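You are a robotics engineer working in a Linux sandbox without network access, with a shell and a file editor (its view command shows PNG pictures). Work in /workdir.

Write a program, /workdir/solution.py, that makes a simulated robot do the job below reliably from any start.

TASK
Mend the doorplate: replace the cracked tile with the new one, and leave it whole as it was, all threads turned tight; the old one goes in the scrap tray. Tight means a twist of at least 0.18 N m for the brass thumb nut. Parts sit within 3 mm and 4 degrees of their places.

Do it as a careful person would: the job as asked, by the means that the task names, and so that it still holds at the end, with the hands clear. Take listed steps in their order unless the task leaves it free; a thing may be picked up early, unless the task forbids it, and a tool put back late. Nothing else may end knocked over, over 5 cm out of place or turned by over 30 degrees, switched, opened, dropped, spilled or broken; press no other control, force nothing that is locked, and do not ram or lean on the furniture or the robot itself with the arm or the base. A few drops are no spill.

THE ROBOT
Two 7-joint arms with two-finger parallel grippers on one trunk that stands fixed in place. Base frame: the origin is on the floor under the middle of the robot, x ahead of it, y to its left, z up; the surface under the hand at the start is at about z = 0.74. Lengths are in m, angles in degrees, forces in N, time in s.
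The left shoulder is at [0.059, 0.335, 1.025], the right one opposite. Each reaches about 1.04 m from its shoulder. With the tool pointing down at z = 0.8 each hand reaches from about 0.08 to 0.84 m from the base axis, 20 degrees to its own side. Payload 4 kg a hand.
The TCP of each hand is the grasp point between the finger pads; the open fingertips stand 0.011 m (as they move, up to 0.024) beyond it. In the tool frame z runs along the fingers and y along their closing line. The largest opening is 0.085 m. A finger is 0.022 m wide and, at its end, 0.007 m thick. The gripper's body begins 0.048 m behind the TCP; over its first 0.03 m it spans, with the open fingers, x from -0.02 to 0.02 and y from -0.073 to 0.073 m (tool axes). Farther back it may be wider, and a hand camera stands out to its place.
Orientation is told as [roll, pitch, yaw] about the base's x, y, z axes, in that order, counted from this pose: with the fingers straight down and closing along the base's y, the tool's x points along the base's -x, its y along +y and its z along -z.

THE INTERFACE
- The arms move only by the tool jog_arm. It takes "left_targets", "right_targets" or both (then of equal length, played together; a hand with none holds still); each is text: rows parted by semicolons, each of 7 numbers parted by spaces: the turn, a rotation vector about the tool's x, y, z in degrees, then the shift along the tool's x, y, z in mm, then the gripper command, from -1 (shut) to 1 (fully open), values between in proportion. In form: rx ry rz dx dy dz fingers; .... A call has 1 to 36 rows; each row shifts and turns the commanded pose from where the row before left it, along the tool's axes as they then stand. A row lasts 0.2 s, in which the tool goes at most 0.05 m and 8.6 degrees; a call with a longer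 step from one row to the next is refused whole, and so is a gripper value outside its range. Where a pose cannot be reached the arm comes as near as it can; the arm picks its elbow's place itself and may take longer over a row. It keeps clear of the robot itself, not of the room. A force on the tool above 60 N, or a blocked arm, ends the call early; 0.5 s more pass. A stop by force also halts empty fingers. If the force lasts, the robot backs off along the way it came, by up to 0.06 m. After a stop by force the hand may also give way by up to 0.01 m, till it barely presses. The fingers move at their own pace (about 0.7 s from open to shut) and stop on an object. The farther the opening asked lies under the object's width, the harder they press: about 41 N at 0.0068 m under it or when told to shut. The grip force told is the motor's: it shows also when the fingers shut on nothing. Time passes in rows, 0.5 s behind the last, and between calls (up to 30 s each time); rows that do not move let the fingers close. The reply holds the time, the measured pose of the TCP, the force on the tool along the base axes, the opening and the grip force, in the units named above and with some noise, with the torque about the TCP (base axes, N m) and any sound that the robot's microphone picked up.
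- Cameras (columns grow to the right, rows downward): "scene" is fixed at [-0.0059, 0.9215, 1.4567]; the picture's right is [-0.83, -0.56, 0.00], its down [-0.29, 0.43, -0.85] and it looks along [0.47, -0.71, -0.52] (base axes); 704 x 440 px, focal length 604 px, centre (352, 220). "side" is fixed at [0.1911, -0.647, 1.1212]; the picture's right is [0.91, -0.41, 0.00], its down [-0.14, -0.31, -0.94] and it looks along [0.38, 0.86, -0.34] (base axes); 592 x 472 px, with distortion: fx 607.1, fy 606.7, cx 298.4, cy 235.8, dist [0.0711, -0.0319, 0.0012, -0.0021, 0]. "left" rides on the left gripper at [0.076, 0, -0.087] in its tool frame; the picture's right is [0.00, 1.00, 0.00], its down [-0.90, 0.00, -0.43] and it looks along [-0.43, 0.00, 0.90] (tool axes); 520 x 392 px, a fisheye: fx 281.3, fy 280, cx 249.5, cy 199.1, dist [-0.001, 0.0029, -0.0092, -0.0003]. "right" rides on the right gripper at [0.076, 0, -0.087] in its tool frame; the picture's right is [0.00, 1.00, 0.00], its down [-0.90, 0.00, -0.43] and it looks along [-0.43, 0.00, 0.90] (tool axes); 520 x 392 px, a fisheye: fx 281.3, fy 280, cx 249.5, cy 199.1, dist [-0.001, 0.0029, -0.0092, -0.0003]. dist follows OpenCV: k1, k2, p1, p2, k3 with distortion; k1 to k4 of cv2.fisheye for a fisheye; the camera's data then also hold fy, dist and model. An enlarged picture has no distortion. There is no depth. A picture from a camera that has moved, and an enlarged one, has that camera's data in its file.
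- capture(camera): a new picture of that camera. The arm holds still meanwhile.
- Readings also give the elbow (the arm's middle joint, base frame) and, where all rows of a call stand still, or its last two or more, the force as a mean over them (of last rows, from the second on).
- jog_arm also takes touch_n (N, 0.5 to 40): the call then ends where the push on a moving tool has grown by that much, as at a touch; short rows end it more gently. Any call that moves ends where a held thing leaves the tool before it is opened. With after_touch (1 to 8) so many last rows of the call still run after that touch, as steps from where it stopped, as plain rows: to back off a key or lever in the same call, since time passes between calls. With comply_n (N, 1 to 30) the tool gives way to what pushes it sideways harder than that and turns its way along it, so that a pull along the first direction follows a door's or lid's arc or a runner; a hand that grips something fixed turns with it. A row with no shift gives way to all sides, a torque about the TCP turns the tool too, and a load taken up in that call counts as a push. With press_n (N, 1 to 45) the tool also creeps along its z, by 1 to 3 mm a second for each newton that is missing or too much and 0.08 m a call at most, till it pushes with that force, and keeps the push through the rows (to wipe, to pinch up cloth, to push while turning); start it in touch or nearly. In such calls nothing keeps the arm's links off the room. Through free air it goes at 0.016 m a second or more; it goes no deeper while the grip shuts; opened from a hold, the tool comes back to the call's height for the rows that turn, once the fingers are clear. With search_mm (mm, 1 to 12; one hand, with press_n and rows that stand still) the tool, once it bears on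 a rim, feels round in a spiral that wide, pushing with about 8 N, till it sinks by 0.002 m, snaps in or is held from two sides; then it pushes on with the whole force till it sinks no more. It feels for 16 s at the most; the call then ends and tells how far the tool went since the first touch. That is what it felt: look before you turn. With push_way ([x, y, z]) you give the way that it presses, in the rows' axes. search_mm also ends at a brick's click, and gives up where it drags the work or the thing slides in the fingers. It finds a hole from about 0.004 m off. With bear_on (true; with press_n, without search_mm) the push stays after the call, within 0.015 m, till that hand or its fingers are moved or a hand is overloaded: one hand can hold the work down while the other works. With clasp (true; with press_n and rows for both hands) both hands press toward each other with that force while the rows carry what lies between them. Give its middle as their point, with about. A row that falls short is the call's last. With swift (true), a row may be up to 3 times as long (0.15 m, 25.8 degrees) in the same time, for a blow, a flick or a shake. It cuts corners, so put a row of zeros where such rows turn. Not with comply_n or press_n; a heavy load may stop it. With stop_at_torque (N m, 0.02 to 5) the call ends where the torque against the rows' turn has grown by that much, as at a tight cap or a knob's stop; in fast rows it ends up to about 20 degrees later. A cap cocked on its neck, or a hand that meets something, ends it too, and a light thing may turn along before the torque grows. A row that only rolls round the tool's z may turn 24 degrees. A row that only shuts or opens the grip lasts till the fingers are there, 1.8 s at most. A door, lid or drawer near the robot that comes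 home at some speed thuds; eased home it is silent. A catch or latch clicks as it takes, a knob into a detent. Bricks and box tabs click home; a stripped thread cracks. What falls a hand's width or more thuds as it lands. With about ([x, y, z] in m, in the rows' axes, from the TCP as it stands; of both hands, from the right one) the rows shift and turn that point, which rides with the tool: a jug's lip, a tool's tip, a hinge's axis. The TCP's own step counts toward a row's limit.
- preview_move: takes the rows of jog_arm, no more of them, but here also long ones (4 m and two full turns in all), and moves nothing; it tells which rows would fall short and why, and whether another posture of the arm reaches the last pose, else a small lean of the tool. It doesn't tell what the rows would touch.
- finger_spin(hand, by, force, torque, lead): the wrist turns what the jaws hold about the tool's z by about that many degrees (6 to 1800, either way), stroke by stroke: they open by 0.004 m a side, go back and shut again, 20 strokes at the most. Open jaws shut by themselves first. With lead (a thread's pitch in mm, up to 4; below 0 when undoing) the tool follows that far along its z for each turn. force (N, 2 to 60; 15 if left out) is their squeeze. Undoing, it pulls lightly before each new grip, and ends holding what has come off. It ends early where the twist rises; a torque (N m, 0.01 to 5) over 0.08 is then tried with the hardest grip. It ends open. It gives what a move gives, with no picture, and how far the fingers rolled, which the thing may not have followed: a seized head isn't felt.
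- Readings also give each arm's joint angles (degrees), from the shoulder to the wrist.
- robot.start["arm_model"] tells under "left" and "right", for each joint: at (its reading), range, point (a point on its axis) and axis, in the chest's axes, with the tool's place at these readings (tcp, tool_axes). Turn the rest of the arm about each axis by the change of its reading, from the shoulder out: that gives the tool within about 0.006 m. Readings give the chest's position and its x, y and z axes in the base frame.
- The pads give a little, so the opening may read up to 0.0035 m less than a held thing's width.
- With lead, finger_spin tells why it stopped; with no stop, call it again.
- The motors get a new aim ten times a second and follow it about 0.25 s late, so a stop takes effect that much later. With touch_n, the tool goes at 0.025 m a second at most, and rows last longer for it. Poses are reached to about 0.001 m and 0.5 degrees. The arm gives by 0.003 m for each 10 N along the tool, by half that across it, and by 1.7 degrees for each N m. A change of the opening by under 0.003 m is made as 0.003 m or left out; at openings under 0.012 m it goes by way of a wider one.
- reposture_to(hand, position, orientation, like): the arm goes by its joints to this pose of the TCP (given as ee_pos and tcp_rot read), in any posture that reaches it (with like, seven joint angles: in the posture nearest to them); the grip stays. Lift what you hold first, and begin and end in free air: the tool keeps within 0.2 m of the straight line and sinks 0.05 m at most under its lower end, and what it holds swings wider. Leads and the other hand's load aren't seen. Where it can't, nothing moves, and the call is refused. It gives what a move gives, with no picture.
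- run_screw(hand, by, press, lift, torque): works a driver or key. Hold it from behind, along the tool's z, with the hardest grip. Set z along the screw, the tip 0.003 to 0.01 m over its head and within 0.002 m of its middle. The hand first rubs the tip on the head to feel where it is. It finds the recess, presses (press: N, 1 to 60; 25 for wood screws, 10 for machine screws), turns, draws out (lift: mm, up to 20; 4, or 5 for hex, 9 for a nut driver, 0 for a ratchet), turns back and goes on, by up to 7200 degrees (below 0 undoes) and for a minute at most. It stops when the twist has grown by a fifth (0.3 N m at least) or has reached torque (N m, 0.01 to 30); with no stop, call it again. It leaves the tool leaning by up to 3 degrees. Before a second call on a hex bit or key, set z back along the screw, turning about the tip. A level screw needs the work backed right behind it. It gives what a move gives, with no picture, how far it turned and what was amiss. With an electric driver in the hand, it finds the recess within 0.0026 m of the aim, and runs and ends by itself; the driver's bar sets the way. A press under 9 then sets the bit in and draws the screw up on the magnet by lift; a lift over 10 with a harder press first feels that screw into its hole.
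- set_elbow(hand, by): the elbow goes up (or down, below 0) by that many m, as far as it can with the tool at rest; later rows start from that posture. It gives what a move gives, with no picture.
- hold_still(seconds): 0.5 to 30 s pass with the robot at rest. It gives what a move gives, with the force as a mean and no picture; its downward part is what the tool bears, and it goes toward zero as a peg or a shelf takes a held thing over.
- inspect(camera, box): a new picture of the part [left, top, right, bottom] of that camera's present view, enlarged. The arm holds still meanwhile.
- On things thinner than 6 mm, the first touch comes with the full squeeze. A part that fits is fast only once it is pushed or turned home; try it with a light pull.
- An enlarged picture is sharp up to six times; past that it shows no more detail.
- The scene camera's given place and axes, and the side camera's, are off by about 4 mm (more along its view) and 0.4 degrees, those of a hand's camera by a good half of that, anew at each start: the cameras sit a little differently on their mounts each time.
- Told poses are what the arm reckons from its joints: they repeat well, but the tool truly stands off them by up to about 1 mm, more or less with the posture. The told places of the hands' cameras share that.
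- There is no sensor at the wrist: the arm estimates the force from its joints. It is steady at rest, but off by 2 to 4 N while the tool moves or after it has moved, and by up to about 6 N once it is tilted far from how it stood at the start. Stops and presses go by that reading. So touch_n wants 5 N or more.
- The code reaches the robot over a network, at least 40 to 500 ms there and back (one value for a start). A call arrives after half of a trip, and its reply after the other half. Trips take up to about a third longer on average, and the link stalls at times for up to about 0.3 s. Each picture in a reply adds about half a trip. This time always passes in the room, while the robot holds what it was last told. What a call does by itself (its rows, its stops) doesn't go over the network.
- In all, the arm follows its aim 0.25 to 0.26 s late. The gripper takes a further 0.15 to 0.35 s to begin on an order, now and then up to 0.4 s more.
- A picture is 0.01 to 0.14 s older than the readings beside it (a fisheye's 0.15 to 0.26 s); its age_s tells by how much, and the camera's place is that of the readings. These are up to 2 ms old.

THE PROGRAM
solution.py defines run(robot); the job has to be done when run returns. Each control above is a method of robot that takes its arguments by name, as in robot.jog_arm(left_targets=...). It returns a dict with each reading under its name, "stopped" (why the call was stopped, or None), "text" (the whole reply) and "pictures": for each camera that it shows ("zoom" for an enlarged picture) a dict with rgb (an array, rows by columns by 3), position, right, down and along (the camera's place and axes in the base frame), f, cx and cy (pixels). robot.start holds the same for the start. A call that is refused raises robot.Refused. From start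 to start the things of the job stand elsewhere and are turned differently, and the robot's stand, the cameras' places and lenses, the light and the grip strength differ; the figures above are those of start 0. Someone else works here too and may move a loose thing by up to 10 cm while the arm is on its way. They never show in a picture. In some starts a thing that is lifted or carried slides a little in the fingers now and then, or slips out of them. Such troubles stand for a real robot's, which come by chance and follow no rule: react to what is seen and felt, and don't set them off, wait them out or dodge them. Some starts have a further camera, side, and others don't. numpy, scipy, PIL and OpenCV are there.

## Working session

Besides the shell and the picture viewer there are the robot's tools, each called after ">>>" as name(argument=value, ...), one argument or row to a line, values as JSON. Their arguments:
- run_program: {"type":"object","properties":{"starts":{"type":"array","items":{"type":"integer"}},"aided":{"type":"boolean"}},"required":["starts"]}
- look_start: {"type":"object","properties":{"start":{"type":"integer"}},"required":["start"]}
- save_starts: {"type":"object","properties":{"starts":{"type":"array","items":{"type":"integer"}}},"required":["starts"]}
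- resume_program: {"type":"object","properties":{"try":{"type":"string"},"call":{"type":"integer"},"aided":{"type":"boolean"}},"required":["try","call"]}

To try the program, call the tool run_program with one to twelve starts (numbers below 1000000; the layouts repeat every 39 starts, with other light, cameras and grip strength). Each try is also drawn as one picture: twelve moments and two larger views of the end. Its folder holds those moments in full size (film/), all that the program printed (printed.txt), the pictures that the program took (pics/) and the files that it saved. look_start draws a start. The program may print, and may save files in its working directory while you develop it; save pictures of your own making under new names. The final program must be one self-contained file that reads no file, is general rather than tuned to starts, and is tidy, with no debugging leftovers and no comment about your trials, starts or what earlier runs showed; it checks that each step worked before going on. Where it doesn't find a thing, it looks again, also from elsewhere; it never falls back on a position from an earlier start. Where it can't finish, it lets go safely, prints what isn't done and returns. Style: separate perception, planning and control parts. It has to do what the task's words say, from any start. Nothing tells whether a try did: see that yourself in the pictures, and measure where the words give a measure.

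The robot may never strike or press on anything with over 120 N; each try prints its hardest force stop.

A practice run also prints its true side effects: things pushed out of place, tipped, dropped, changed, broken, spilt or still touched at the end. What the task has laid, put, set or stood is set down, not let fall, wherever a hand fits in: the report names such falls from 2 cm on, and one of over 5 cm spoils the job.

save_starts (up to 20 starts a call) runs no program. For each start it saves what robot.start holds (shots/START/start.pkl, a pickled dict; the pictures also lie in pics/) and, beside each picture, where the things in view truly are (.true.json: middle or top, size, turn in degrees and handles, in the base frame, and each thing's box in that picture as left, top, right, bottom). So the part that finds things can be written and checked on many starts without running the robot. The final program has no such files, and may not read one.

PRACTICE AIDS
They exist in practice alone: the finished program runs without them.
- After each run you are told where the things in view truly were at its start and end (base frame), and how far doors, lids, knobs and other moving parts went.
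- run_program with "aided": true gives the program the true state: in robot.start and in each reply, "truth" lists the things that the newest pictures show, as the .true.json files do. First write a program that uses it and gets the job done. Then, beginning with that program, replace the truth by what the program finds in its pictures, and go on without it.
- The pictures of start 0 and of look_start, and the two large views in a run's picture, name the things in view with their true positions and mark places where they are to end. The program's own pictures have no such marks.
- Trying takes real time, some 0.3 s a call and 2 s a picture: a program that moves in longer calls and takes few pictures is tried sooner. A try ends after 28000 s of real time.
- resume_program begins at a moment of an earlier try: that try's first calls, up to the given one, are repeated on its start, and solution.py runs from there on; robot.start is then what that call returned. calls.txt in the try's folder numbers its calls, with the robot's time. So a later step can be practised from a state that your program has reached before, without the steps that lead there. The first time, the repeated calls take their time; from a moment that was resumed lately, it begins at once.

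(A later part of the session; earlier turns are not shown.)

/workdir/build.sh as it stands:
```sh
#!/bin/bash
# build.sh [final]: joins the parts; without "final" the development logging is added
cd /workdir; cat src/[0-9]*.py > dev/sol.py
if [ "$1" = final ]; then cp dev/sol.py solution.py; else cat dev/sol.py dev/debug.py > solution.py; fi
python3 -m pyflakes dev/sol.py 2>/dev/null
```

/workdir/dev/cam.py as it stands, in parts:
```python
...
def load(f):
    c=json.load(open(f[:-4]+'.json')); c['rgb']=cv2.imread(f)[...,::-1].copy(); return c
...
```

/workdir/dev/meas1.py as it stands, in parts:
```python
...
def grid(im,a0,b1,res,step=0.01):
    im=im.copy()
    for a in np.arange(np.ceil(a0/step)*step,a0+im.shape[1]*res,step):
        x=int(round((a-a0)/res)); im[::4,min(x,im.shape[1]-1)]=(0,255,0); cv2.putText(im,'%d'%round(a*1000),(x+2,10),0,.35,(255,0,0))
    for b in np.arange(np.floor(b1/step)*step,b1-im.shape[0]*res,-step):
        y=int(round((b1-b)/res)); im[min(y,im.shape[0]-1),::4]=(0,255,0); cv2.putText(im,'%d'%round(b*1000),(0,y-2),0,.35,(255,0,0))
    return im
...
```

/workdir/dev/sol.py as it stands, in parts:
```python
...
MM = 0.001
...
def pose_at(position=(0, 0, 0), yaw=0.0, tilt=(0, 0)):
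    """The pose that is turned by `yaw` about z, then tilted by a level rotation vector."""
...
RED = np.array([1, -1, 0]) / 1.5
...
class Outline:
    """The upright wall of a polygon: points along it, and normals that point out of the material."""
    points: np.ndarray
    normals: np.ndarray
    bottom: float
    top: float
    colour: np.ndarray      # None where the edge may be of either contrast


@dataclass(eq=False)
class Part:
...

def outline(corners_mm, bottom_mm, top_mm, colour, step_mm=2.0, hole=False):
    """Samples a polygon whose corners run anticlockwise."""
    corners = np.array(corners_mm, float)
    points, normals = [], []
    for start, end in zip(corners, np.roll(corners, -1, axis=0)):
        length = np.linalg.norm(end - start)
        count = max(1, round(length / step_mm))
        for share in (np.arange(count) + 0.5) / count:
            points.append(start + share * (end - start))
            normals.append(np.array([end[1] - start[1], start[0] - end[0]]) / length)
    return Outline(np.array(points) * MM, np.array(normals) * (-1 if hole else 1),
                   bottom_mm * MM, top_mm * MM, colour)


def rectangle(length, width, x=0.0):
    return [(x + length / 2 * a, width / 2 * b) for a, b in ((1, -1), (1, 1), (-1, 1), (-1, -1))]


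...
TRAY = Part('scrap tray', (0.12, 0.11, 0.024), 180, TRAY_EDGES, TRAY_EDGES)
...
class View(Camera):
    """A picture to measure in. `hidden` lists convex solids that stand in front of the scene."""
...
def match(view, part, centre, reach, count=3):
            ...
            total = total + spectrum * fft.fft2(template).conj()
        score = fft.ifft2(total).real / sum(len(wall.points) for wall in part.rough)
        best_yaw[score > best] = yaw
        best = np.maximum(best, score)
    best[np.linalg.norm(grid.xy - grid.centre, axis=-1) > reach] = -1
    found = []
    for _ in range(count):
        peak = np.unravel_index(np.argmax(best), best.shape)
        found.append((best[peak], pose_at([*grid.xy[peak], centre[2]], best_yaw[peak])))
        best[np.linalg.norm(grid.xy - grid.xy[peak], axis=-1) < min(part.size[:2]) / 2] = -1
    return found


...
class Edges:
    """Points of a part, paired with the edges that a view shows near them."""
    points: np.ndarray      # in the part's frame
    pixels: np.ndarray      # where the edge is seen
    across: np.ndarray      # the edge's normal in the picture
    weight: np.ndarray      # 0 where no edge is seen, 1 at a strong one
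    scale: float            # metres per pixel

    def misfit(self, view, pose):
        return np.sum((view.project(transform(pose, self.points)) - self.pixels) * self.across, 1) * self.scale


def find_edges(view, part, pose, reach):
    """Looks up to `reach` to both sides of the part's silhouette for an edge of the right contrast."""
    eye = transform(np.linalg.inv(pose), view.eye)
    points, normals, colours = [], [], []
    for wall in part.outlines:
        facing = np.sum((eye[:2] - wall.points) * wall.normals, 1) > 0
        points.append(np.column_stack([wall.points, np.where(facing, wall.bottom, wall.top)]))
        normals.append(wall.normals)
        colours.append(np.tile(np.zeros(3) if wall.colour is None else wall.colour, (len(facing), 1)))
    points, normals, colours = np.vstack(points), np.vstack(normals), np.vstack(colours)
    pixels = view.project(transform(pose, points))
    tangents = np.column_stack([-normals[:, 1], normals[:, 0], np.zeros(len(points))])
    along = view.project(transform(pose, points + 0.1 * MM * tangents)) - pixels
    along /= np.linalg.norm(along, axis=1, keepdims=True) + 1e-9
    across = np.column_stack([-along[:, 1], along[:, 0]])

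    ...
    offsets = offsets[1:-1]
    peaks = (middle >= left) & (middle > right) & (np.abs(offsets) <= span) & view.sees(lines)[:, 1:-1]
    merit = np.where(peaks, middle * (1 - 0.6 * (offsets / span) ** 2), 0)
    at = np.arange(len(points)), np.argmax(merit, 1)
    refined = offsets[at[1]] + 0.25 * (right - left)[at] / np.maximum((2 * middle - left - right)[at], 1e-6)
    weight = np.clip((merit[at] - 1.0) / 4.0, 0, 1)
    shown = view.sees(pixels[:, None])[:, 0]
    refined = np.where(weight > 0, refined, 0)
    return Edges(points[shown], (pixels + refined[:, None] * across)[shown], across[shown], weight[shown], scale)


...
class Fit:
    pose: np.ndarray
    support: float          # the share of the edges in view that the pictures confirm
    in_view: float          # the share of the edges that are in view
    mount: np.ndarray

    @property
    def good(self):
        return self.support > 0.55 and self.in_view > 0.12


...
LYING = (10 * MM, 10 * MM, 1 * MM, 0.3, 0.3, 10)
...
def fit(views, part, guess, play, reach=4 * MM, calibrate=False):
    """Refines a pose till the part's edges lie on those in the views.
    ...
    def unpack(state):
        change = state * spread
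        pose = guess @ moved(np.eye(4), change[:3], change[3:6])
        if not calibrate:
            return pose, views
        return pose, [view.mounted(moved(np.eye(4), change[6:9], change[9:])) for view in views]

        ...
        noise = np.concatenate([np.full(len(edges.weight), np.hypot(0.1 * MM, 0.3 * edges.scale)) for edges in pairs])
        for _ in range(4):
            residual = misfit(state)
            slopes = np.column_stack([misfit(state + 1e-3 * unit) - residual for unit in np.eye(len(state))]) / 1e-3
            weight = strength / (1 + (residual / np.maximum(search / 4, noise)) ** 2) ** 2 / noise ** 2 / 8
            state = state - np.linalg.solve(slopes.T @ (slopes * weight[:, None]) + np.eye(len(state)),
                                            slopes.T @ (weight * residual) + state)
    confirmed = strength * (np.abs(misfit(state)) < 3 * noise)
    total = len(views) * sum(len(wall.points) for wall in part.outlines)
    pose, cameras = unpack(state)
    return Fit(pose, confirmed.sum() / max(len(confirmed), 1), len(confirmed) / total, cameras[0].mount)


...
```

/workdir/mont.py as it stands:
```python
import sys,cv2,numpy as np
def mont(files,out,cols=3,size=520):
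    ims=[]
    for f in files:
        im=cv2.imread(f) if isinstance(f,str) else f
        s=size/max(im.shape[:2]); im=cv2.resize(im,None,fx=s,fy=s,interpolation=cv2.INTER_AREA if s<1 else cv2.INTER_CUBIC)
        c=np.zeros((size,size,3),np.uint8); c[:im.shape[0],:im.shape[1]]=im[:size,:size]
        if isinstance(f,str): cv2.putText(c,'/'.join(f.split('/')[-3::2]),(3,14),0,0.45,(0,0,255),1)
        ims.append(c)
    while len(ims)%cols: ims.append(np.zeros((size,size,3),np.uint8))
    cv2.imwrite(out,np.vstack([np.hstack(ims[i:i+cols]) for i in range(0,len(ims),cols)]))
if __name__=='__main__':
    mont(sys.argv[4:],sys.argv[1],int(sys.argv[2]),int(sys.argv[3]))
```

```bash
cd /workdir && for r in 011 012 013; do echo "=== $r"; cut -c1-150 runs/${r}_start0/printed.txt | tail -42; done; tail -45 runs/013_start0/solution.py
```

```text
=== 011
   truth brass thumb nut [0.42, -0.18, 0.747] -112.0 0 [0.74, 0.755]
   truth brass thumb nut [0.531, -0.082, 0.786] -138.0 0 [0.779, 0.794]
jog_arm{} t 438.6 [0.5317, -0.0815, 0.8157] [0.2, -0.2, 20.3] F [0.7, -2.3, 1.6] T [0.25, 0.03, -0.22] w 0.0241 24.0 []
jog_arm{} t 439.6 [0.5315, -0.0811, 0.8153] [-0.5, 0.3, 19.9] F [1.0, -2.3, 1.5] T [0.18, 0.03, -0.22] w 0.0241 23.5 []
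jog_arm{'touch_n': 5} t 441.3 [0.5315, -0.0821, 0.811] [-0.5, 0.2, 19.9] F [0.5, -2.8, 3.1] T [0.17, 0.05, -0.09] w 0.0241 24.5 ["stopped in row 4 (ri
PECK (1, 0) [0.5315, -0.0821, 0.811]
jog_arm{} t 449.2 [0.5318, -0.0818, 0.81] [0.0, 0.3, 19.8] F [0.8, -0.9, 1.8] T [0.07, 0.1, -0.22] w 0.0241 24.1 []
jog_arm{'touch_n': 5} t 451.0 [0.532, -0.082, 0.8065] [0.1, 0.3, 19.9] F [1.9, -2.0, 3.7] T [0.25, 0.27, -0.07] w 0.0241 23.9 ["stopped in row 5 (righ
PECK after spiral [0.532, -0.082, 0.8065]
   truth doorplate back [0.531, 0.009, 0.762] -89.0 0 [0.74, 0.784]
   truth brass thumb nut [0.42, -0.18, 0.747] -112.0 0 [0.74, 0.755]
   truth brass thumb nut [0.532, -0.082, 0.786] -138.0 0 [0.779, 0.794]
jog_arm{} t 452.7 [0.5317, -0.0819, 0.816] [-0.3, -0.3, 19.8] F [0.8, -1.6, 2.3] T [0.1, 0.0, -0.21] w 0.0241 24.0 []
jog_arm{} t 453.6 [0.5307, -0.0806, 0.8153] [0.2, -0.2, 20.3] F [0.9, -1.0, 2.8] T [0.0, 0.08, -0.11] w 0.0241 23.9 []
jog_arm{'touch_n': 5} t 455.5 [0.5305, -0.0804, 0.8115] [0.1, 0.3, 20.4] F [0.7, -1.0, 2.9] T [0.0, 0.26, -0.06] w 0.0241 23.6 ["stopped in row 5 (rig
PECK (0, 1) [0.5305, -0.0804, 0.8115]
jog_arm{} t 463.3 [0.5308, -0.0801, 0.8115] [0.0, 0.3, 20.3] F [1.3, -1.1, 4.6] T [0.17, 0.08, -0.12] w 0.0241 24.4 []
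jog_arm{'touch_n': 5} t 464.9 [0.5303, -0.0802, 0.8115] [0.1, 0.4, 20.4] F [0.5, -1.7, 2.4] T [0.18, 0.09, -0.09] w 0.0241 24.4 ["stopped in row 4 (ri
PECK after spiral [0.5303, -0.0802, 0.8115]
   truth doorplate back [0.53, 0.008, 0.762] -89.0 0 [0.74, 0.784]
   truth brass thumb nut [0.42, -0.18, 0.747] -112.0 0 [0.74, 0.755]
   truth brass thumb nut [0.531, -0.08, 0.791] -137.0 1 [0.784, 0.799]
jog_arm{} t 466.4 [0.5308, -0.0803, 0.8156] [0.2, -0.2, 19.8] F [1.3, -2.0, 0.9] T [0.29, 0.08, -0.22] w 0.0241 23.3 []
jog_arm{} t 467.5 [0.5304, -0.0833, 0.8151] [-0.4, 0.2, 19.8] F [1.4, -2.1, 1.8] T [0.22, 0.19, -0.16] w 0.0241 23.9 []
jog_arm{'touch_n': 5} t 469.4 [0.5299, -0.083, 0.8111] [-0.4, 0.2, 19.9] F [1.8, -1.5, 1.9] T [0.23, 0.2, -0.17] w 0.0241 24.3 ["stopped in row 5 (rig
PECK (-1, -1) [0.5299, -0.083, 0.8111]
jog_arm{} t 477.1 [0.5301, -0.0822, 0.8107] [-0.3, -0.3, 19.9] F [0.7, -0.8, 2.7] T [0.04, 0.02, -0.13] w 0.0241 24.2 []
jog_arm{'touch_n': 5} t 479.0 [0.5296, -0.0822, 0.8064] [-0.1, -0.3, 19.9] F [0.4, -1.3, 4.2] T [0.26, 0.08, -0.07] w 0.0241 24.5 ["stopped in row 5 (
PECK after spiral [0.5296, -0.0822, 0.8064]
   truth doorplate back [0.53, 0.009, 0.762] -90.0 0 [0.74, 0.784]
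   truth brass thumb nut [0.42, -0.18, 0.747] -112.0 0 [0.74, 0.755]
   truth brass thumb nut [0.53, -0.082, 0.786] -138.0 0 [0.779, 0.794]
jog_arm{} t 480.6 [0.5296, -0.0824, 0.8168] [-0.2, 0.2, 19.9] F [1.1, -1.5, 1.0] T [0.15, 0.17, -0.22] w 0.0241 23.7 []
jog_arm{} t 481.7 [0.5315, -0.0822, 0.8142] [0.3, 0.3, 20.4] F [1.2, -2.0, 2.5] T [0.28, 0.15, -0.16] w 0.0241 23.3 []
jog_arm{'touch_n': 5} t 483.4 [0.5313, -0.082, 0.8117] [-0.1, -0.4, 20.0] F [1.3, -2.2, 3.4] T [0.22, 0.21, -0.13] w 0.0241 24.2 ["stopped in row 5 (r
PECK (0, 0) [0.5313, -0.082, 0.8117]
jog_arm{} t 491.2 [0.5312, -0.081, 0.8117] [-0.1, -0.3, 20.0] F [1.3, -1.6, 5.0] T [0.35, 0.03, -0.18] w 0.0241 24.0 []
jog_arm{'touch_n': 5} t 492.6 [0.5307, -0.0814, 0.8117] [-0.1, -0.1, 20.0] F [0.5, -3.1, 3.1] T [0.37, 0.14, -0.15] w 0.0241 23.7 ["stopped in row 3 (
PECK after spiral [0.5307, -0.0814, 0.8117]
   truth doorplate back [0.529, 0.006, 0.762] -90.0 0 [0.74, 0.784]
   truth brass thumb nut [0.42, -0.18, 0.747] -112.0 0 [0.74, 0.755]
   truth brass thumb nut [0.531, -0.082, 0.791] -138.0 1 [0.784, 0.799]
=== 012
   T [('doorp', [0.531, 0.009, 0.762], -90.0), ('brass', [0.531, -0.082, 0.784], 41.0)]
jog_arm{'stop_at_torque': 0.3} t 483.6 [0.5306, -0.0809, 0.8003] [0.2, -0.2, 79.5] F [-0.4, -0.8, 1.9] T [-0.03, -0.11, -0.17] w 0.0241 23.9 []
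jog_arm{} t 489.4 [0.5314, -0.0815, 0.8] [0.3, 0.0, 19.7] F [1.5, -1.4, 2.8] T [0.15, 0.1, -0.14] w 0.0331 0.1 []
   T [('doorp', [0.531, 0.01, 0.762], -90.0), ('brass', [0.531, -0.081, 0.783], 102.0)]
jog_arm{'stop_at_torque': 0.3} t 495.5 [0.5312, -0.0811, 0.7991] [0.2, -0.1, 79.5] F [1.3, -2.8, 1.8] T [0.25, 0.01, -0.12] w 0.0252 30.8 []
jog_arm{} t 501.1 [0.5312, -0.0816, 0.7993] [0.2, 0.3, 19.7] F [0.9, -2.0, 3.5] T [0.24, 0.11, -0.13] w 0.0331 0.1 []
   T [('doorp', [0.532, 0.009, 0.762], -90.0), ('brass', [0.531, -0.082, 0.782], 159.0)]
jog_arm{'stop_at_torque': 0.3} t 507.6 [0.5309, -0.0813, 0.7978] [0.3, -0.3, 79.7] F [0.4, -2.9, 2.1] T [0.32, 0.02, -0.13] w 0.0256 31.2 []
jog_arm{} t 513.2 [0.5313, -0.0813, 0.7977] [0.3, 0.0, 20.2] F [2.0, -1.3, 2.3] T [0.1, 0.25, -0.11] w 0.0331 0.0 []
   T [('doorp', [0.531, 0.01, 0.762], -90.0), ('brass', [0.531, -0.081, 0.781], -137.0)]
jog_arm{} t 515.2 [0.5308, -0.0814, 0.7974] [0.2, 0.1, 19.9] F [1.6, -1.8, 2.4] T [0.25, 0.25, -0.02] w 0.0241 40.6 []
jog_arm{'stop_at_torque': 0.3} t 516.9 [0.5309, -0.0814, 0.7973] [0.1, 0.3, -12.3] F [-0.5, -0.7, 2.1] T [-0.01, -0.18, -0.04] w 0.0241 41.6 []
0
jog_arm{'stop_at_torque': 0.3} t 518.5 [0.5309, -0.0813, 0.7971] [0.0, 0.3, -44.5] F [0.7, -1.9, 4.0] T [0.27, 0.0, -0.04] w 0.0241 41.1 []
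0
   T [('doorp', [0.531, 0.01, 0.762], -90.0), ('brass', [0.531, -0.081, 0.781], 158.0)]
jog_arm{'stop_at_torque': 0.3} t 520.7 [0.5309, -0.0813, 0.797] [-0.1, 0.3, -76.1] F [-1.0, -2.0, 2.8] T [0.26, -0.24, -0.09] w 0.0241 40.8 []
0
jog_arm{'stop_at_torque': 0.3} t 522.3 [0.5309, -0.0812, 0.797] [-0.2, 0.1, -108.4] F [0.9, -1.8, 1.5] T [0.11, 0.02, -0.16] w 0.0241 41.2 []
0
   T [('doorp', [0.531, 0.01, 0.762], -90.0), ('brass', [0.531, -0.081, 0.781], 94.0)]
jog_arm{'stop_at_torque': 0.3} t 524.7 [0.5309, -0.0811, 0.7969] [-0.2, -0.1, -140.2] F [2.1, -1.3, 2.6] T [0.23, 0.24, -0.09] w 0.0241 40.6 []
0
jog_arm{'stop_at_torque': 0.3} t 526.4 [0.531, -0.0812, 0.7969] [-0.1, 0.0, -172.2] F [0.4, -1.5, 2.2] T [0.28, -0.05, -0.13] w 0.0241 40.8 []
0
   T [('doorp', [0.532, 0.01, 0.762], -91.0), ('brass', [0.531, -0.081, 0.781], 31.0)]
jog_arm{'stop_at_torque': 0.3} t 528.4 [0.5311, -0.0812, 0.7969] [-0.1, -0.1, 155.7] F [0.5, -0.8, 3.1] T [0.03, -0.04, -0.13] w 0.0241 40.8 []
0
jog_arm{'stop_at_torque': 0.3} t 530.0 [0.5309, -0.0814, 0.7969] [0.0, -0.1, 123.7] F [0.6, -1.3, 1.5] T [0.29, -0.12, -0.2] w 0.0241 41.1 []
0
   T [('doorp', [0.533, 0.01, 0.762], -91.0), ('brass', [0.531, -0.081, 0.781], -34.0)]
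jog_arm{'stop_at_torque': 0.3} t 533.0 [0.5309, -0.0813, 0.7969] [0.0, 0.0, 91.8] F [-1.2, -2.4, 5.9] T [-0.08, -0.06, -0.18] w 0.0241 40.4 []
0
jog_arm{'stop_at_torque': 0.3} t 534.6 [0.5313, -0.0812, 0.7969] [0.0, 0.0, 59.7] F [0.9, -2.0, 3.2] T [0.08, 0.01, -0.18] w 0.0241 41.0 []
0
   T [('doorp', [0.534, 0.01, 0.762], -92.0), ('brass', [0.531, -0.081, 0.781], -98.0)]
jog_arm{'stop_at_torque': 0.3} t 536.7 [0.5312, -0.0812, 0.7969] [0.0, 0.0, 27.7] F [0.3, -1.5, 3.6] T [0.17, -0.01, -0.24] w 0.0241 41.1 []
0
jog_arm{'stop_at_torque': 0.3} t 539.1 [0.5305, -0.0814, 0.797] [0.2, 0.3, -4.1] F [-0.7, -2.3, 2.6] T [0.19, 0.08, 0.03] w 0.0241 40.6 []
0
   T [('doorp', [0.543, 0.008, 0.762], -98.0), ('brass', [0.53, -0.082, 0.78], -161.0)]
   T [('doorp', [0.543, 0.008, 0.762], -98.0), ('brass', [0.53, -0.082, 0.78], -161.0)]
=== 013
jog_arm{} t 561.4 [0.5315, -0.0807, 0.797] [0.0, 0.0, 170.5] F [1.4, -2.2, 8.2] T [0.24, 0.0, 0.34] w 0.0244 40.8 []
jog_arm{} t 562.6 [0.5314, -0.0807, 0.797] [-0.1, 0.0, 164.3] F [0.7, -2.5, 8.7] T [0.13, 0.05, 0.22] w 0.0248 40.6 []
jog_arm{} t 563.8 [0.5313, -0.081, 0.797] [0.0, 0.0, 158.2] F [-1.9, -2.9, 8.5] T [0.28, -0.33, 0.12] w 0.0248 41.3 []
jog_arm{} t 565.0 [0.5316, -0.0809, 0.7969] [0.0, 0.0, 152.6] F [1.7, -1.2, 9.0] T [0.07, -0.02, 0.31] w 0.0252 40.3 []
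jog_arm{} t 566.2 [0.5312, -0.0807, 0.7969] [0.0, 0.0, 146.4] F [-0.3, -1.6, 10.4] T [0.06, -0.12, 0.25] w 0.0256 40.8 []
jog_arm{} t 567.4 [0.5313, -0.0808, 0.7969] [0.0, 0.0, 140.2] F [-0.3, -2.1, 10.1] T [0.03, -0.07, 0.2] w 0.026 40.9 []
jog_arm{} t 568.6 [0.5314, -0.0808, 0.7969] [0.1, -0.1, 134.0] F [0.2, -1.7, 9.4] T [0.19, 0.07, 0.04] w 0.0256 40.1 []
jog_arm{} t 569.8 [0.5315, -0.081, 0.7969] [0.0, 0.0, 127.8] F [0.0, -2.1, 11.4] T [0.07, 0.02, -0.1] w 0.0252 40.7 []
jog_arm{} t 571.0 [0.5317, -0.0815, 0.7972] [0.0, 0.0, 121.4] F [0.6, -2.7, 11.4] T [0.04, 0.06, -0.27] w 0.0248 40.8 []
jog_arm{} t 572.2 [0.5316, -0.0813, 0.7972] [0.0, 0.0, 116.3] F [1.2, -2.6, 10.6] T [0.15, 0.21, 0.19] w 0.0241 40.6 []
jog_arm{} t 573.4 [0.5321, -0.0817, 0.7972] [0.0, -0.1, 110.3] F [2.6, -2.1, 9.3] T [0.1, 0.03, 0.07] w 0.0244 40.6 []
   T [('doorp', [0.559, 0.005, 0.762], -107.0), ('brass', [0.532, -0.082, 0.78], -180.0)]
jog_arm{} t 576.0 [0.5316, -0.081, 0.7986] [0.2, 0.0, 109.9] F [0.4, -0.8, 1.5] T [-0.08, 0.07, -0.14] w 0.0241 40.7 []
jog_arm{} t 578.1 [0.5309, -0.0814, 0.7981] [0.2, 0.1, 109.5] F [1.3, -1.4, 3.5] T [0.15, 0.1, -0.14] w 0.0328 0.1 []
   T [('doorp', [0.56, 0.005, 0.762], -108.0), ('brass', [0.531, -0.081, 0.78], 179.0)]
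UNDO
jog_arm{} t 580.0 [0.5305, -0.0812, 0.7987] [0.3, -0.3, 115.5] F [1.5, -1.8, 3.1] T [0.21, 0.11, -0.18] w 0.0328 0.0 []
jog_arm{} t 581.4 [0.5308, -0.081, 0.7989] [0.2, -0.3, 115.2] F [2.5, -1.0, 3.1] T [0.21, 0.05, -0.3] w 0.0244 40.4 []
jog_arm{} t 582.8 [0.5308, -0.081, 0.7989] [0.2, -0.3, 115.2] F [-0.8, -2.8, 13.9] T [0.18, 0.17, -0.47] w 0.0244 40.5 []
jog_arm{} t 583.9 [0.5308, -0.081, 0.7989] [0.1, -0.3, 116.8] F [-0.7, -2.5, 11.7] T [0.12, 0.13, -0.47] w 0.0244 40.6 []
jog_arm{} t 584.9 [0.5307, -0.081, 0.7989] [0.1, -0.2, 119.3] F [-1.1, -2.6, 12.0] T [-0.02, 0.13, -0.44] w 0.0244 40.8 []
jog_arm{} t 585.9 [0.5307, -0.081, 0.7988] [0.0, -0.2, 121.0] F [-0.5, -1.5, 11.1] T [-0.02, 0.11, -0.32] w 0.0244 41.0 []
jog_arm{} t 586.9 [0.5307, -0.081, 0.7988] [0.0, -0.2, 123.1] F [-1.6, -1.2, 10.8] T [-0.06, 0.02, -0.31] w 0.0244 41.1 []
jog_arm{} t 587.9 [0.5307, -0.081, 0.7988] [0.0, -0.1, 125.2] F [-1.6, -1.4, 10.6] T [-0.07, 0.03, -0.26] w 0.0244 40.9 []
jog_arm{} t 589.0 [0.5308, -0.0809, 0.7988] [0.2, -0.1, 127.3] F [-0.9, -1.9, 10.6] T [0.0, 0.05, -0.22] w 0.0244 40.8 []
   T [('doorp', [0.56, 0.005, 0.762], -108.0), ('brass', [0.531, -0.081, 0.78], -168.0)]
HARD
jog_arm{} t 590.6 [0.5307, -0.081, 0.7985] [0.0, -0.1, 120.2] F [-1.0, -2.0, 9.9] T [0.02, 0.17, 0.03] w 0.0241 41.1 []
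jog_arm{} t 591.8 [0.5307, -0.081, 0.7984] [-0.1, -0.1, 112.5] F [1.0, -3.0, 9.3] T [0.21, 0.28, 0.29] w 0.0241 40.8 []
jog_arm{} t 593.0 [0.5308, -0.0809, 0.7982] [0.1, -0.1, 104.9] F [-0.3, -3.2, 9.6] T [0.23, 0.03, 0.46] w 0.0244 40.4 []
jog_arm{} t 594.2 [0.5317, -0.0811, 0.7981] [0.0, 0.1, 96.7] F [1.9, -3.2, 7.0] T [0.3, 0.16, 0.17] w 0.0244 40.4 []
jog_arm{} t 595.4 [0.5316, -0.0812, 0.7979] [0.0, -0.1, 88.4] F [3.0, -2.2, 8.2] T [0.21, 0.23, 0.22] w 0.0244 40.8 []
jog_arm{} t 596.5 [0.5315, -0.0814, 0.7973] [-0.2, -0.1, 80.6] F [3.5, -2.3, 8.9] T [0.18, 0.14, 0.25] w 0.0248 40.9 []
jog_arm{} t 597.7 [0.531, -0.081, 0.7969] [0.0, 0.0, 72.4] F [0.6, -2.4, 8.9] T [0.22, 0.22, 0.37] w 0.0256 40.7 []
jog_arm{} t 598.9 [0.5309, -0.0806, 0.7968] [0.0, 0.0, 64.4] F [-0.4, -2.0, 9.8] T [0.17, 0.05, 0.12] w 0.026 40.9 []
jog_arm{} t 600.2 [0.531, -0.0806, 0.7968] [0.0, 0.0, 56.0] F [-0.6, -0.8, 10.4] T [0.1, 0.02, -0.07] w 0.0256 40.5 []
jog_arm{} t 601.5 [0.5311, -0.0806, 0.7968] [0.0, 0.0, 47.7] F [-0.3, -1.8, 9.9] T [0.08, -0.08, -0.1] w 0.0248 41.2 []
jog_arm{} t 602.6 [0.5308, -0.0809, 0.7969] [0.0, 0.1, 40.3] F [-0.7, -1.7, 10.4] T [0.09, 0.06, 0.18] w 0.0241 40.6 []
jog_arm{} t 603.8 [0.5311, -0.0804, 0.7968] [0.0, -0.1, 32.7] F [2.2, -0.3, 10.2] T [0.06, 0.22, 0.33] w 0.0248 41.3 []
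jog_arm{} t 605.0 [0.5308, -0.0809, 0.7968] [0.0, 0.0, 24.3] F [-0.6, -1.4, 10.1] T [0.09, -0.23, 0.17] w 0.0252 41.0 []
jog_arm{} t 606.2 [0.5311, -0.0807, 0.7968] [0.0, 0.0, 16.4] F [0.9, -1.8, 11.0] T [0.21, 0.05, 0.1] w 0.0256 41.4 []
   T [('doorp', [0.584, -0.008, 0.762], -127.0), ('brass', [0.53, -0.081, 0.78], 147.0)]
            out.append(' '.join('%.3f'%v for v in [*np.degrees(rv),*d,s.g[h]]))
            R=R@Rot.from_rotvec(rv).as_matrix()
        out+=['0 0 0 0 0 0 %.3f'%s.g[h]]*still
        return s.call('jog_arm',h,**{h+'_targets':';'.join(out)},**k)
    def grip(s,h,g,n=1,**k):
        s.g[h]=g
        return s.call('jog_arm',h,**{h+'_targets':';'.join(['0 0 0 0 0 0 %.3f'%g]*n)},**k)
    def pic(s,cam,box=None):
        z=s.robot.capture(camera=cam) if box is None else s.robot.inspect(camera=cam,box=box)
        if z.get('truth'): s.truth=z['truth']
        return z
    def tr(s,*names):
        for t in s.truth or []:
            if 'centre' in t and (not names or any(n in t['name'] for n in names)): print('   truth',t['name'],t['centre'],t['yaw'],t['tilt'],t['foot_top_z'])
def run(robot):
    s=P(robot); h='right'; s.g[h]=gc(0.019)
    def raw(rows,**k): return s.call('jog_arm',h,**{h+'_targets':';'.join(' '.join('%.3f'%v for v in r) for r in rows)},**k)
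    def look():
        s.pic('side',[300,280,420,370])
        print('   T',[(t['name'][:5],t['centre'],t['yaw']) for t in s.truth if t['name']=='doorplate back' or ('nut' in t['name'] and t['centre'][2]>0.76)])
    a=200; m=13; o=gc(0.033)
    raw([[0]*6+[o]]+[[0,0,-a/m,0,0,-1.5/m,o]]*m)
    raw([[0,0,2,0,0,0,o]]*3)
    raw([[0]*6+[-1]])
    raw([[0,0,0,0,0,1.5,-1]]*3)
    look()
    t0=s.r[h+'_ft_torque'][2]
    for i in range(24):
        r=raw([[0,0,3,0,0,0,-1]]*2)
        if r[h+'_ft_torque'][2]-t0>0.5: break
    look()
    raw([[0,0,0,0,0,-1.5,-1]]*3)
    raw([[0]*6+[o]])
    look()
    print('UNDO')
    raw([[0,0,-2,0,0,0,o]]*3)
    raw([[0]*6+[-1]])
    raw([[0,0,0,0,0,1.5,-1]]*3)
    for i in range(6):
        r=raw([[0,0,-2,0,0,0,-1]])
    look()
    print('HARD')
    for i in range(14):
        r=raw([[0,0,4,0,0,0,-1]]*2)
    look()
```

```bash
cd /workdir && ls runs/015_start0/pics | grep png | tr '\n' ' '; grep -n "inspect\|capture" runs/015_start0/calls.txt | awk '{printf "%s:%s ", $1,$4}' | sed 's/[0-9]*:\([0-9]*\):/\1:/g'
```

```text
000_left.png 000_right.png 000_scene.png 000_side.png 002_right.png 004_zoom.png 007_right.png 009_zoom.png 011_zoom.png 014_zoom.png 015_scene.png 016_zoom.png 018_right.png 020_zoom.png 027_right.png 031_right.png 035_right.png 045_zoom.png 054_right.png 096_right.png 099_zoom.png 107_zoom.png 112_zoom.png 120_right.png 158_right.png 161_zoom.png 171_zoom.png 174_zoom.png 177_zoom.png 185_zoom.png 192_zoom.png 195_zoom.png 203_left.png 206_left.png 210_left.png 213_zoom.png 223_zoom.png 226_left.png 228_zoom.png 231_zoom.png 234_zoom.png 242_zoom.png 249_zoom.png 257_zoom.png 273_zoom.png 275_zoom.png 280_zoom.png 287_zoom.png 302_zoom.png 304_zoom.png 307_zoom.png 316_zoom.png 320_right.png 322_zoom.png 325_zoom.png 332_zoom.png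 668_zoom.png 671_right.png 673_zoom.png 676_zoom.png 2:capture 4:inspect 6:capture 8:inspect 10:inspect 12:inspect 13:capture 14:inspect 16:capture 18:inspect 23:capture 26:capture 29:capture 36:inspect 43:capture 71:capture 74:inspect 81:inspect 85:inspect 92:capture 123:capture 126:inspect 135:inspect 138:inspect 141:inspect 148:inspect 155:inspect 158:inspect 165:capture 168:capture 171:capture 174:inspect 183:inspect 186:capture 188:inspect 191:inspect 194:inspect 201:inspect 208:inspect 215:inspect 231:inspect 233:inspect 237:inspect 244:inspect 258:inspect 260:inspect 263:inspect 272:inspect 275:capture 277:inspect 280:inspect 287:inspect 611:inspect 614:capture 616:inspect 618:inspect 
```

```bash
cd /workdir && P=runs/015_start0/pics; python3 mont.py pics/m1.png 3 440 $P/009_zoom.png $P/307_zoom.png $P/316_zoom.png $P/320_right.png $P/332_zoom.png $P/112_zoom.png; cat $P/009_zoom.json | head -c 600; cat dev/cam.py | head -40
```

```text
{"position": [0.4265, -0.2073, 1.128], "right": [0.0001, 1.0, 0.0012], "down": [0.9021, -0.0005, 0.4316], "along": [0.4316, 0.0011, -0.9021], "f": 818.3, "cx": -710.1, "cy": 348.7, "age_s": 0.244}import numpy as np, cv2, json, pickle, glob
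def project(c,P):
    d=np.asarray(P,float)-np.asarray(c['position'])
    x=d@np.asarray(c['right']); y=d@np.asarray(c['down']); z=d@np.asarray(c['along'])
    m=c.get('model'); fx=c['f']; fy=c.get('fy',fx)
    if m=='fisheye':
        r=np.hypot(x,y); th=np.arctan2(r,z); k=c['dist']; t2=th*th
        s=th*(1+t2*(k[0]+t2*(k[1]+t2*(k[2]+t2*k[3]))))/np.maximum(r,1e-9); a,b=x*s,y*s; ok=th<1.1
    else:
        ok=z>0.02; z=np.maximum(z,0.02); a,b=x/z,y/z
        if m=='radial':
            k1,k2,p1,p2,k3=c['dist']; r2=a*a+b*b; ok&=r2<0.8; s=1+r2*(k1+r2*(k2+r2*k3))
            a,b=a*s+2*p1*a*b+p2*(r2+2*a*a), b*s+p1*(r2+2*b*b)+2*p2*a*b
    return np.stack([fx*a+c['cx'],fy*b+c['cy']],-1),ok
def ortho(c,z,x0,x1,y0,y1,res):
    X,Y=np.meshgrid(np.arange(x1,x0,-res),np.arange(y1,y0,-res),indexing='ij')
    uv,ok=project(c,np.stack([X,Y,np.full_like(X,z)],-1)); uv[~ok]=-100
    return cv2.remap(c['rgb'],uv[...,0].astype(np.float32),uv[...,1].astype(np.float32),cv2.INTER_LINEAR)
def load(f):
    c=json.load(open(f[:-4]+'.json')); c['rgb']=cv2.imread(f)[...,::-1].copy(); return c
def truth(s):
    th={}
    for f in glob.glob(f'/workdir/shots/{s}/pics/*.true.json'):
        for t in json.load(open(f))['things']:
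            if 'centre' in t: th[t['name']]=t
    return th
```

View /workdir/pics/m1.png

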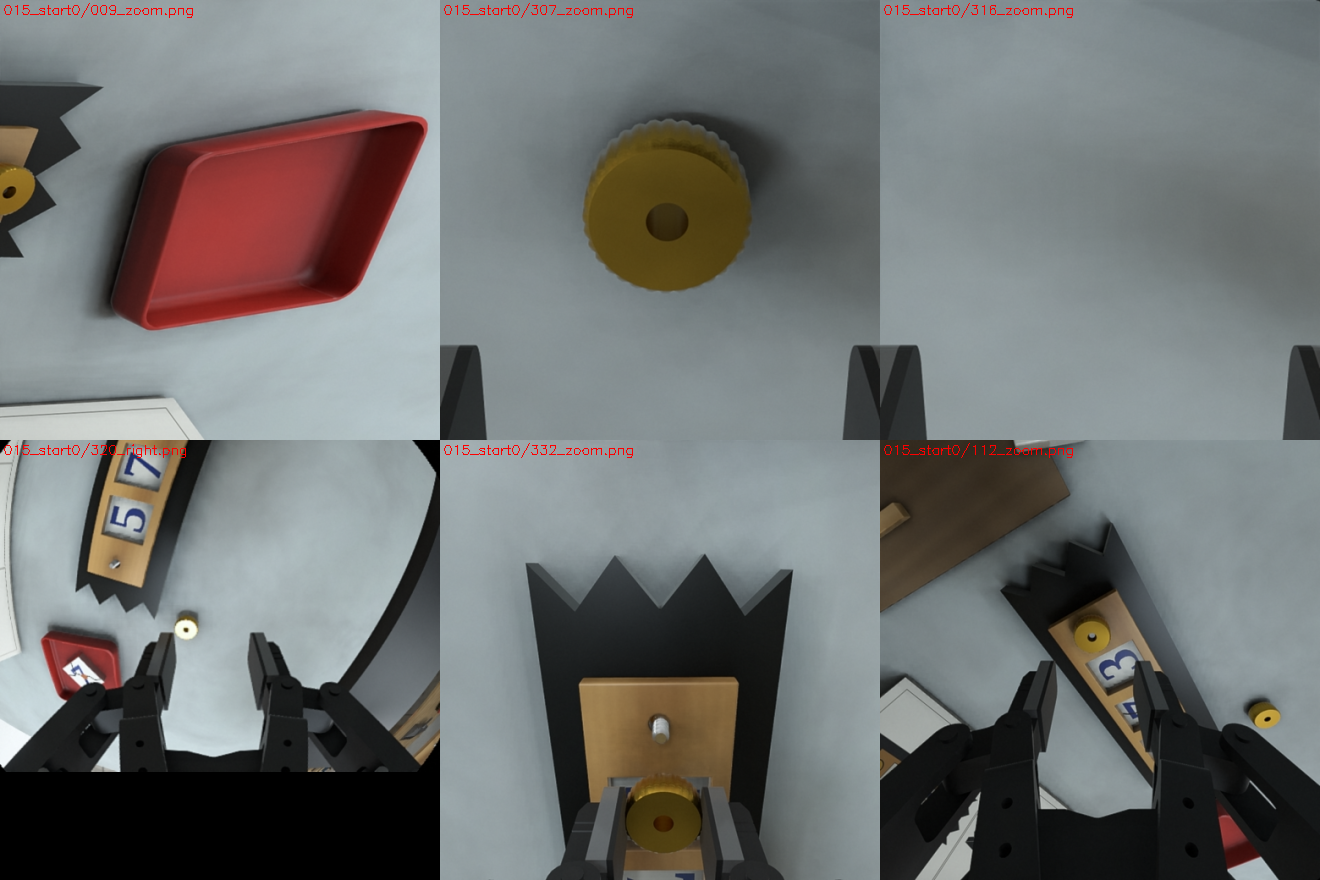

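```bash
cd /workdir && python3 - <<'EOF'
import re
def sub(f,a,b,n=1):
    s=open(f).read(); assert s.count(a)>=1,(f,a); open(f,'w').write(s.replace(a,b) if n==0 else s.replace(a,b,n))
P='src/10_parts.py'; Q='src/20_perception.py'
sub(P,'''    colour: np.ndarray      # None where the edge may be of either contrast
''','''    colour: np.ndarray      # None where the edge may be of either contrast
    taper: float            # how far its foot stands back from its top
''')
sub(P,'step_mm=2.0, hole=False):','step_mm=2.0, hole=False, taper_mm=0.0):')
sub(P,'bottom_mm * MM, top_mm * MM, colour)','bottom_mm * MM, top_mm * MM, colour, taper_mm * MM)')
sub(Q,'''        points.append(np.column_stack([wall.points, np.where(facing, wall.bottom, wall.top)]))
''','''        points.append(np.column_stack([wall.points - wall.taper * facing[:, None] * wall.normals,
                                       np.where(facing, wall.bottom, wall.top)]))
''')
sub(Q,'''    points: np.ndarray      # in the part's frame
''','''    points: np.ndarray      # in the part's frame
    normals: np.ndarray
''')
sub(Q,'''    return Edges(points[shown], (pixels + refined[:, None] * across)[shown], across[shown], weight[shown], scale)
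''','''    found = points, normals, pixels + refined[:, None] * across, across, weight
    return Edges(*(values[shown] for values in found), scale)
''')
sub(Q,'''    total = len(views) * sum(len(wall.points) for wall in part.outlines)
    pose, cameras = unpack(state)
    return Fit(pose, confirmed.sum() / max(len(confirmed), 1), len(confirmed) / total, cameras[0].mount)
''','''    facing = np.vstack([edges.normals for edges in pairs]) ** 2
    support = np.sqrt(np.prod(confirmed @ facing / np.maximum(facing.sum(0), 8)))
    total = len(views) * sum(len(wall.points) for wall in part.outlines)
    pose, cameras = unpack(state)
    return Fit(pose, support, len(confirmed) / total, cameras[0].mount)
''')
sub(Q,'''    support: float          # the share of the edges in view that the pictures confirm
''','''    support: float          # the share of the edges in view, lengthways and crossways, that the pictures confirm
''')
sub(Q,'''        found.append((best[peak], pose_at([*grid.xy[peak], centre[2]], best_yaw[peak])))
''','''        if best[peak] > 0.1:
            found.append((best[peak], pose_at([*grid.xy[peak], centre[2]], best_yaw[peak])))
''')
EOF
./build.sh; cat > dev/t9.py <<'EOF'
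import sys; sys.path.insert(0,'/workdir/dev')
from sol import *; from cam import load
np.set_printoptions(precision=1,suppress=True)
P='/workdir/runs/015_start0/pics/'
for f in ['009_zoom','016_zoom','228_zoom','231_zoom']:
    v=View(load(P+f+'.png'))
    for L,W,t,b in [(120,110,0,2),(120,110,2,1),(120,110,3,1),(120,110,4,1),(120,110,5,1),(121,111,4,1),(122,112,4,1)]:
        e=[outline(rectangle(L,W),b,24,RED,4,taper_mm=t)]
        r=fit([v],Part('t',TRAY.size,180,e,e),pose_at((0.561,0.283,0.74),101),LYING)
        print(f,L,W,t,'%.2f'%r.support,r.pose[:3,3]*1000)
EOF
python3 dev/t9.py
```

```text
009_zoom 120 110 0 0.42 [560.6 282.3 740. ]
009_zoom 120 110 2 0.55 [561.4 283.4 739.3]
009_zoom 120 110 3 0.60 [560.7 282.4 739.9]
009_zoom 120 110 4 0.56 [559.9 281.1 740.7]
009_zoom 120 110 5 0.52 [560.8 283.2 739.5]
009_zoom 121 111 4 0.59 [560.3 281.8 739.9]
009_zoom 122 112 4 0.52 [560.5 282.2 739.4]
016_zoom 120 110 0 0.01 [560.2 282.8 740. ]
016_zoom 120 110 2 0.01 [560.2 282.8 740. ]
016_zoom 120 110 3 0.01 [560.2 282.8 740. ]
016_zoom 120 110 4 0.01 [560.2 282.8 740. ]
016_zoom 120 110 5 0.01 [560.2 282.8 740. ]
016_zoom 121 111 4 0.00 [565.  284.1 740. ]
016_zoom 122 112 4 0.01 [560.7 283.8 740. ]
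228_zoom 120 110 0 0.43 [562.1 286.2 740. ]
228_zoom 120 110 2 0.62 [562.4 284.4 738.8]
228_zoom 120 110 3 0.57 [562.7 283.3 740.3]
228_zoom 120 110 4 0.45 [562.9 282.3 740.4]
228_zoom 120 110 5 0.45 [563.1 281.4 740. ]
228_zoom 121 111 4 0.55 [563.3 282.9 740.3]
228_zoom 122 112 4 0.25 [561.1 283.1 738.8]
231_zoom 120 110 0 0.62 [562.4 284.6 738.1]
231_zoom 120 110 2 0.45 [560.4 284.4 739.8]
231_zoom 120 110 3 0.45 [559.4 284.2 739.9]
231_zoom 120 110 4 0.27 [560.5 284.4 740. ]
231_zoom 120 110 5 0.28 [560.5 284.4 740. ]
231_zoom 121 111 4 0.20 [560.5 282.  740. ]
231_zoom 122 112 4 0.35 [560.  281.3 740.1]
```

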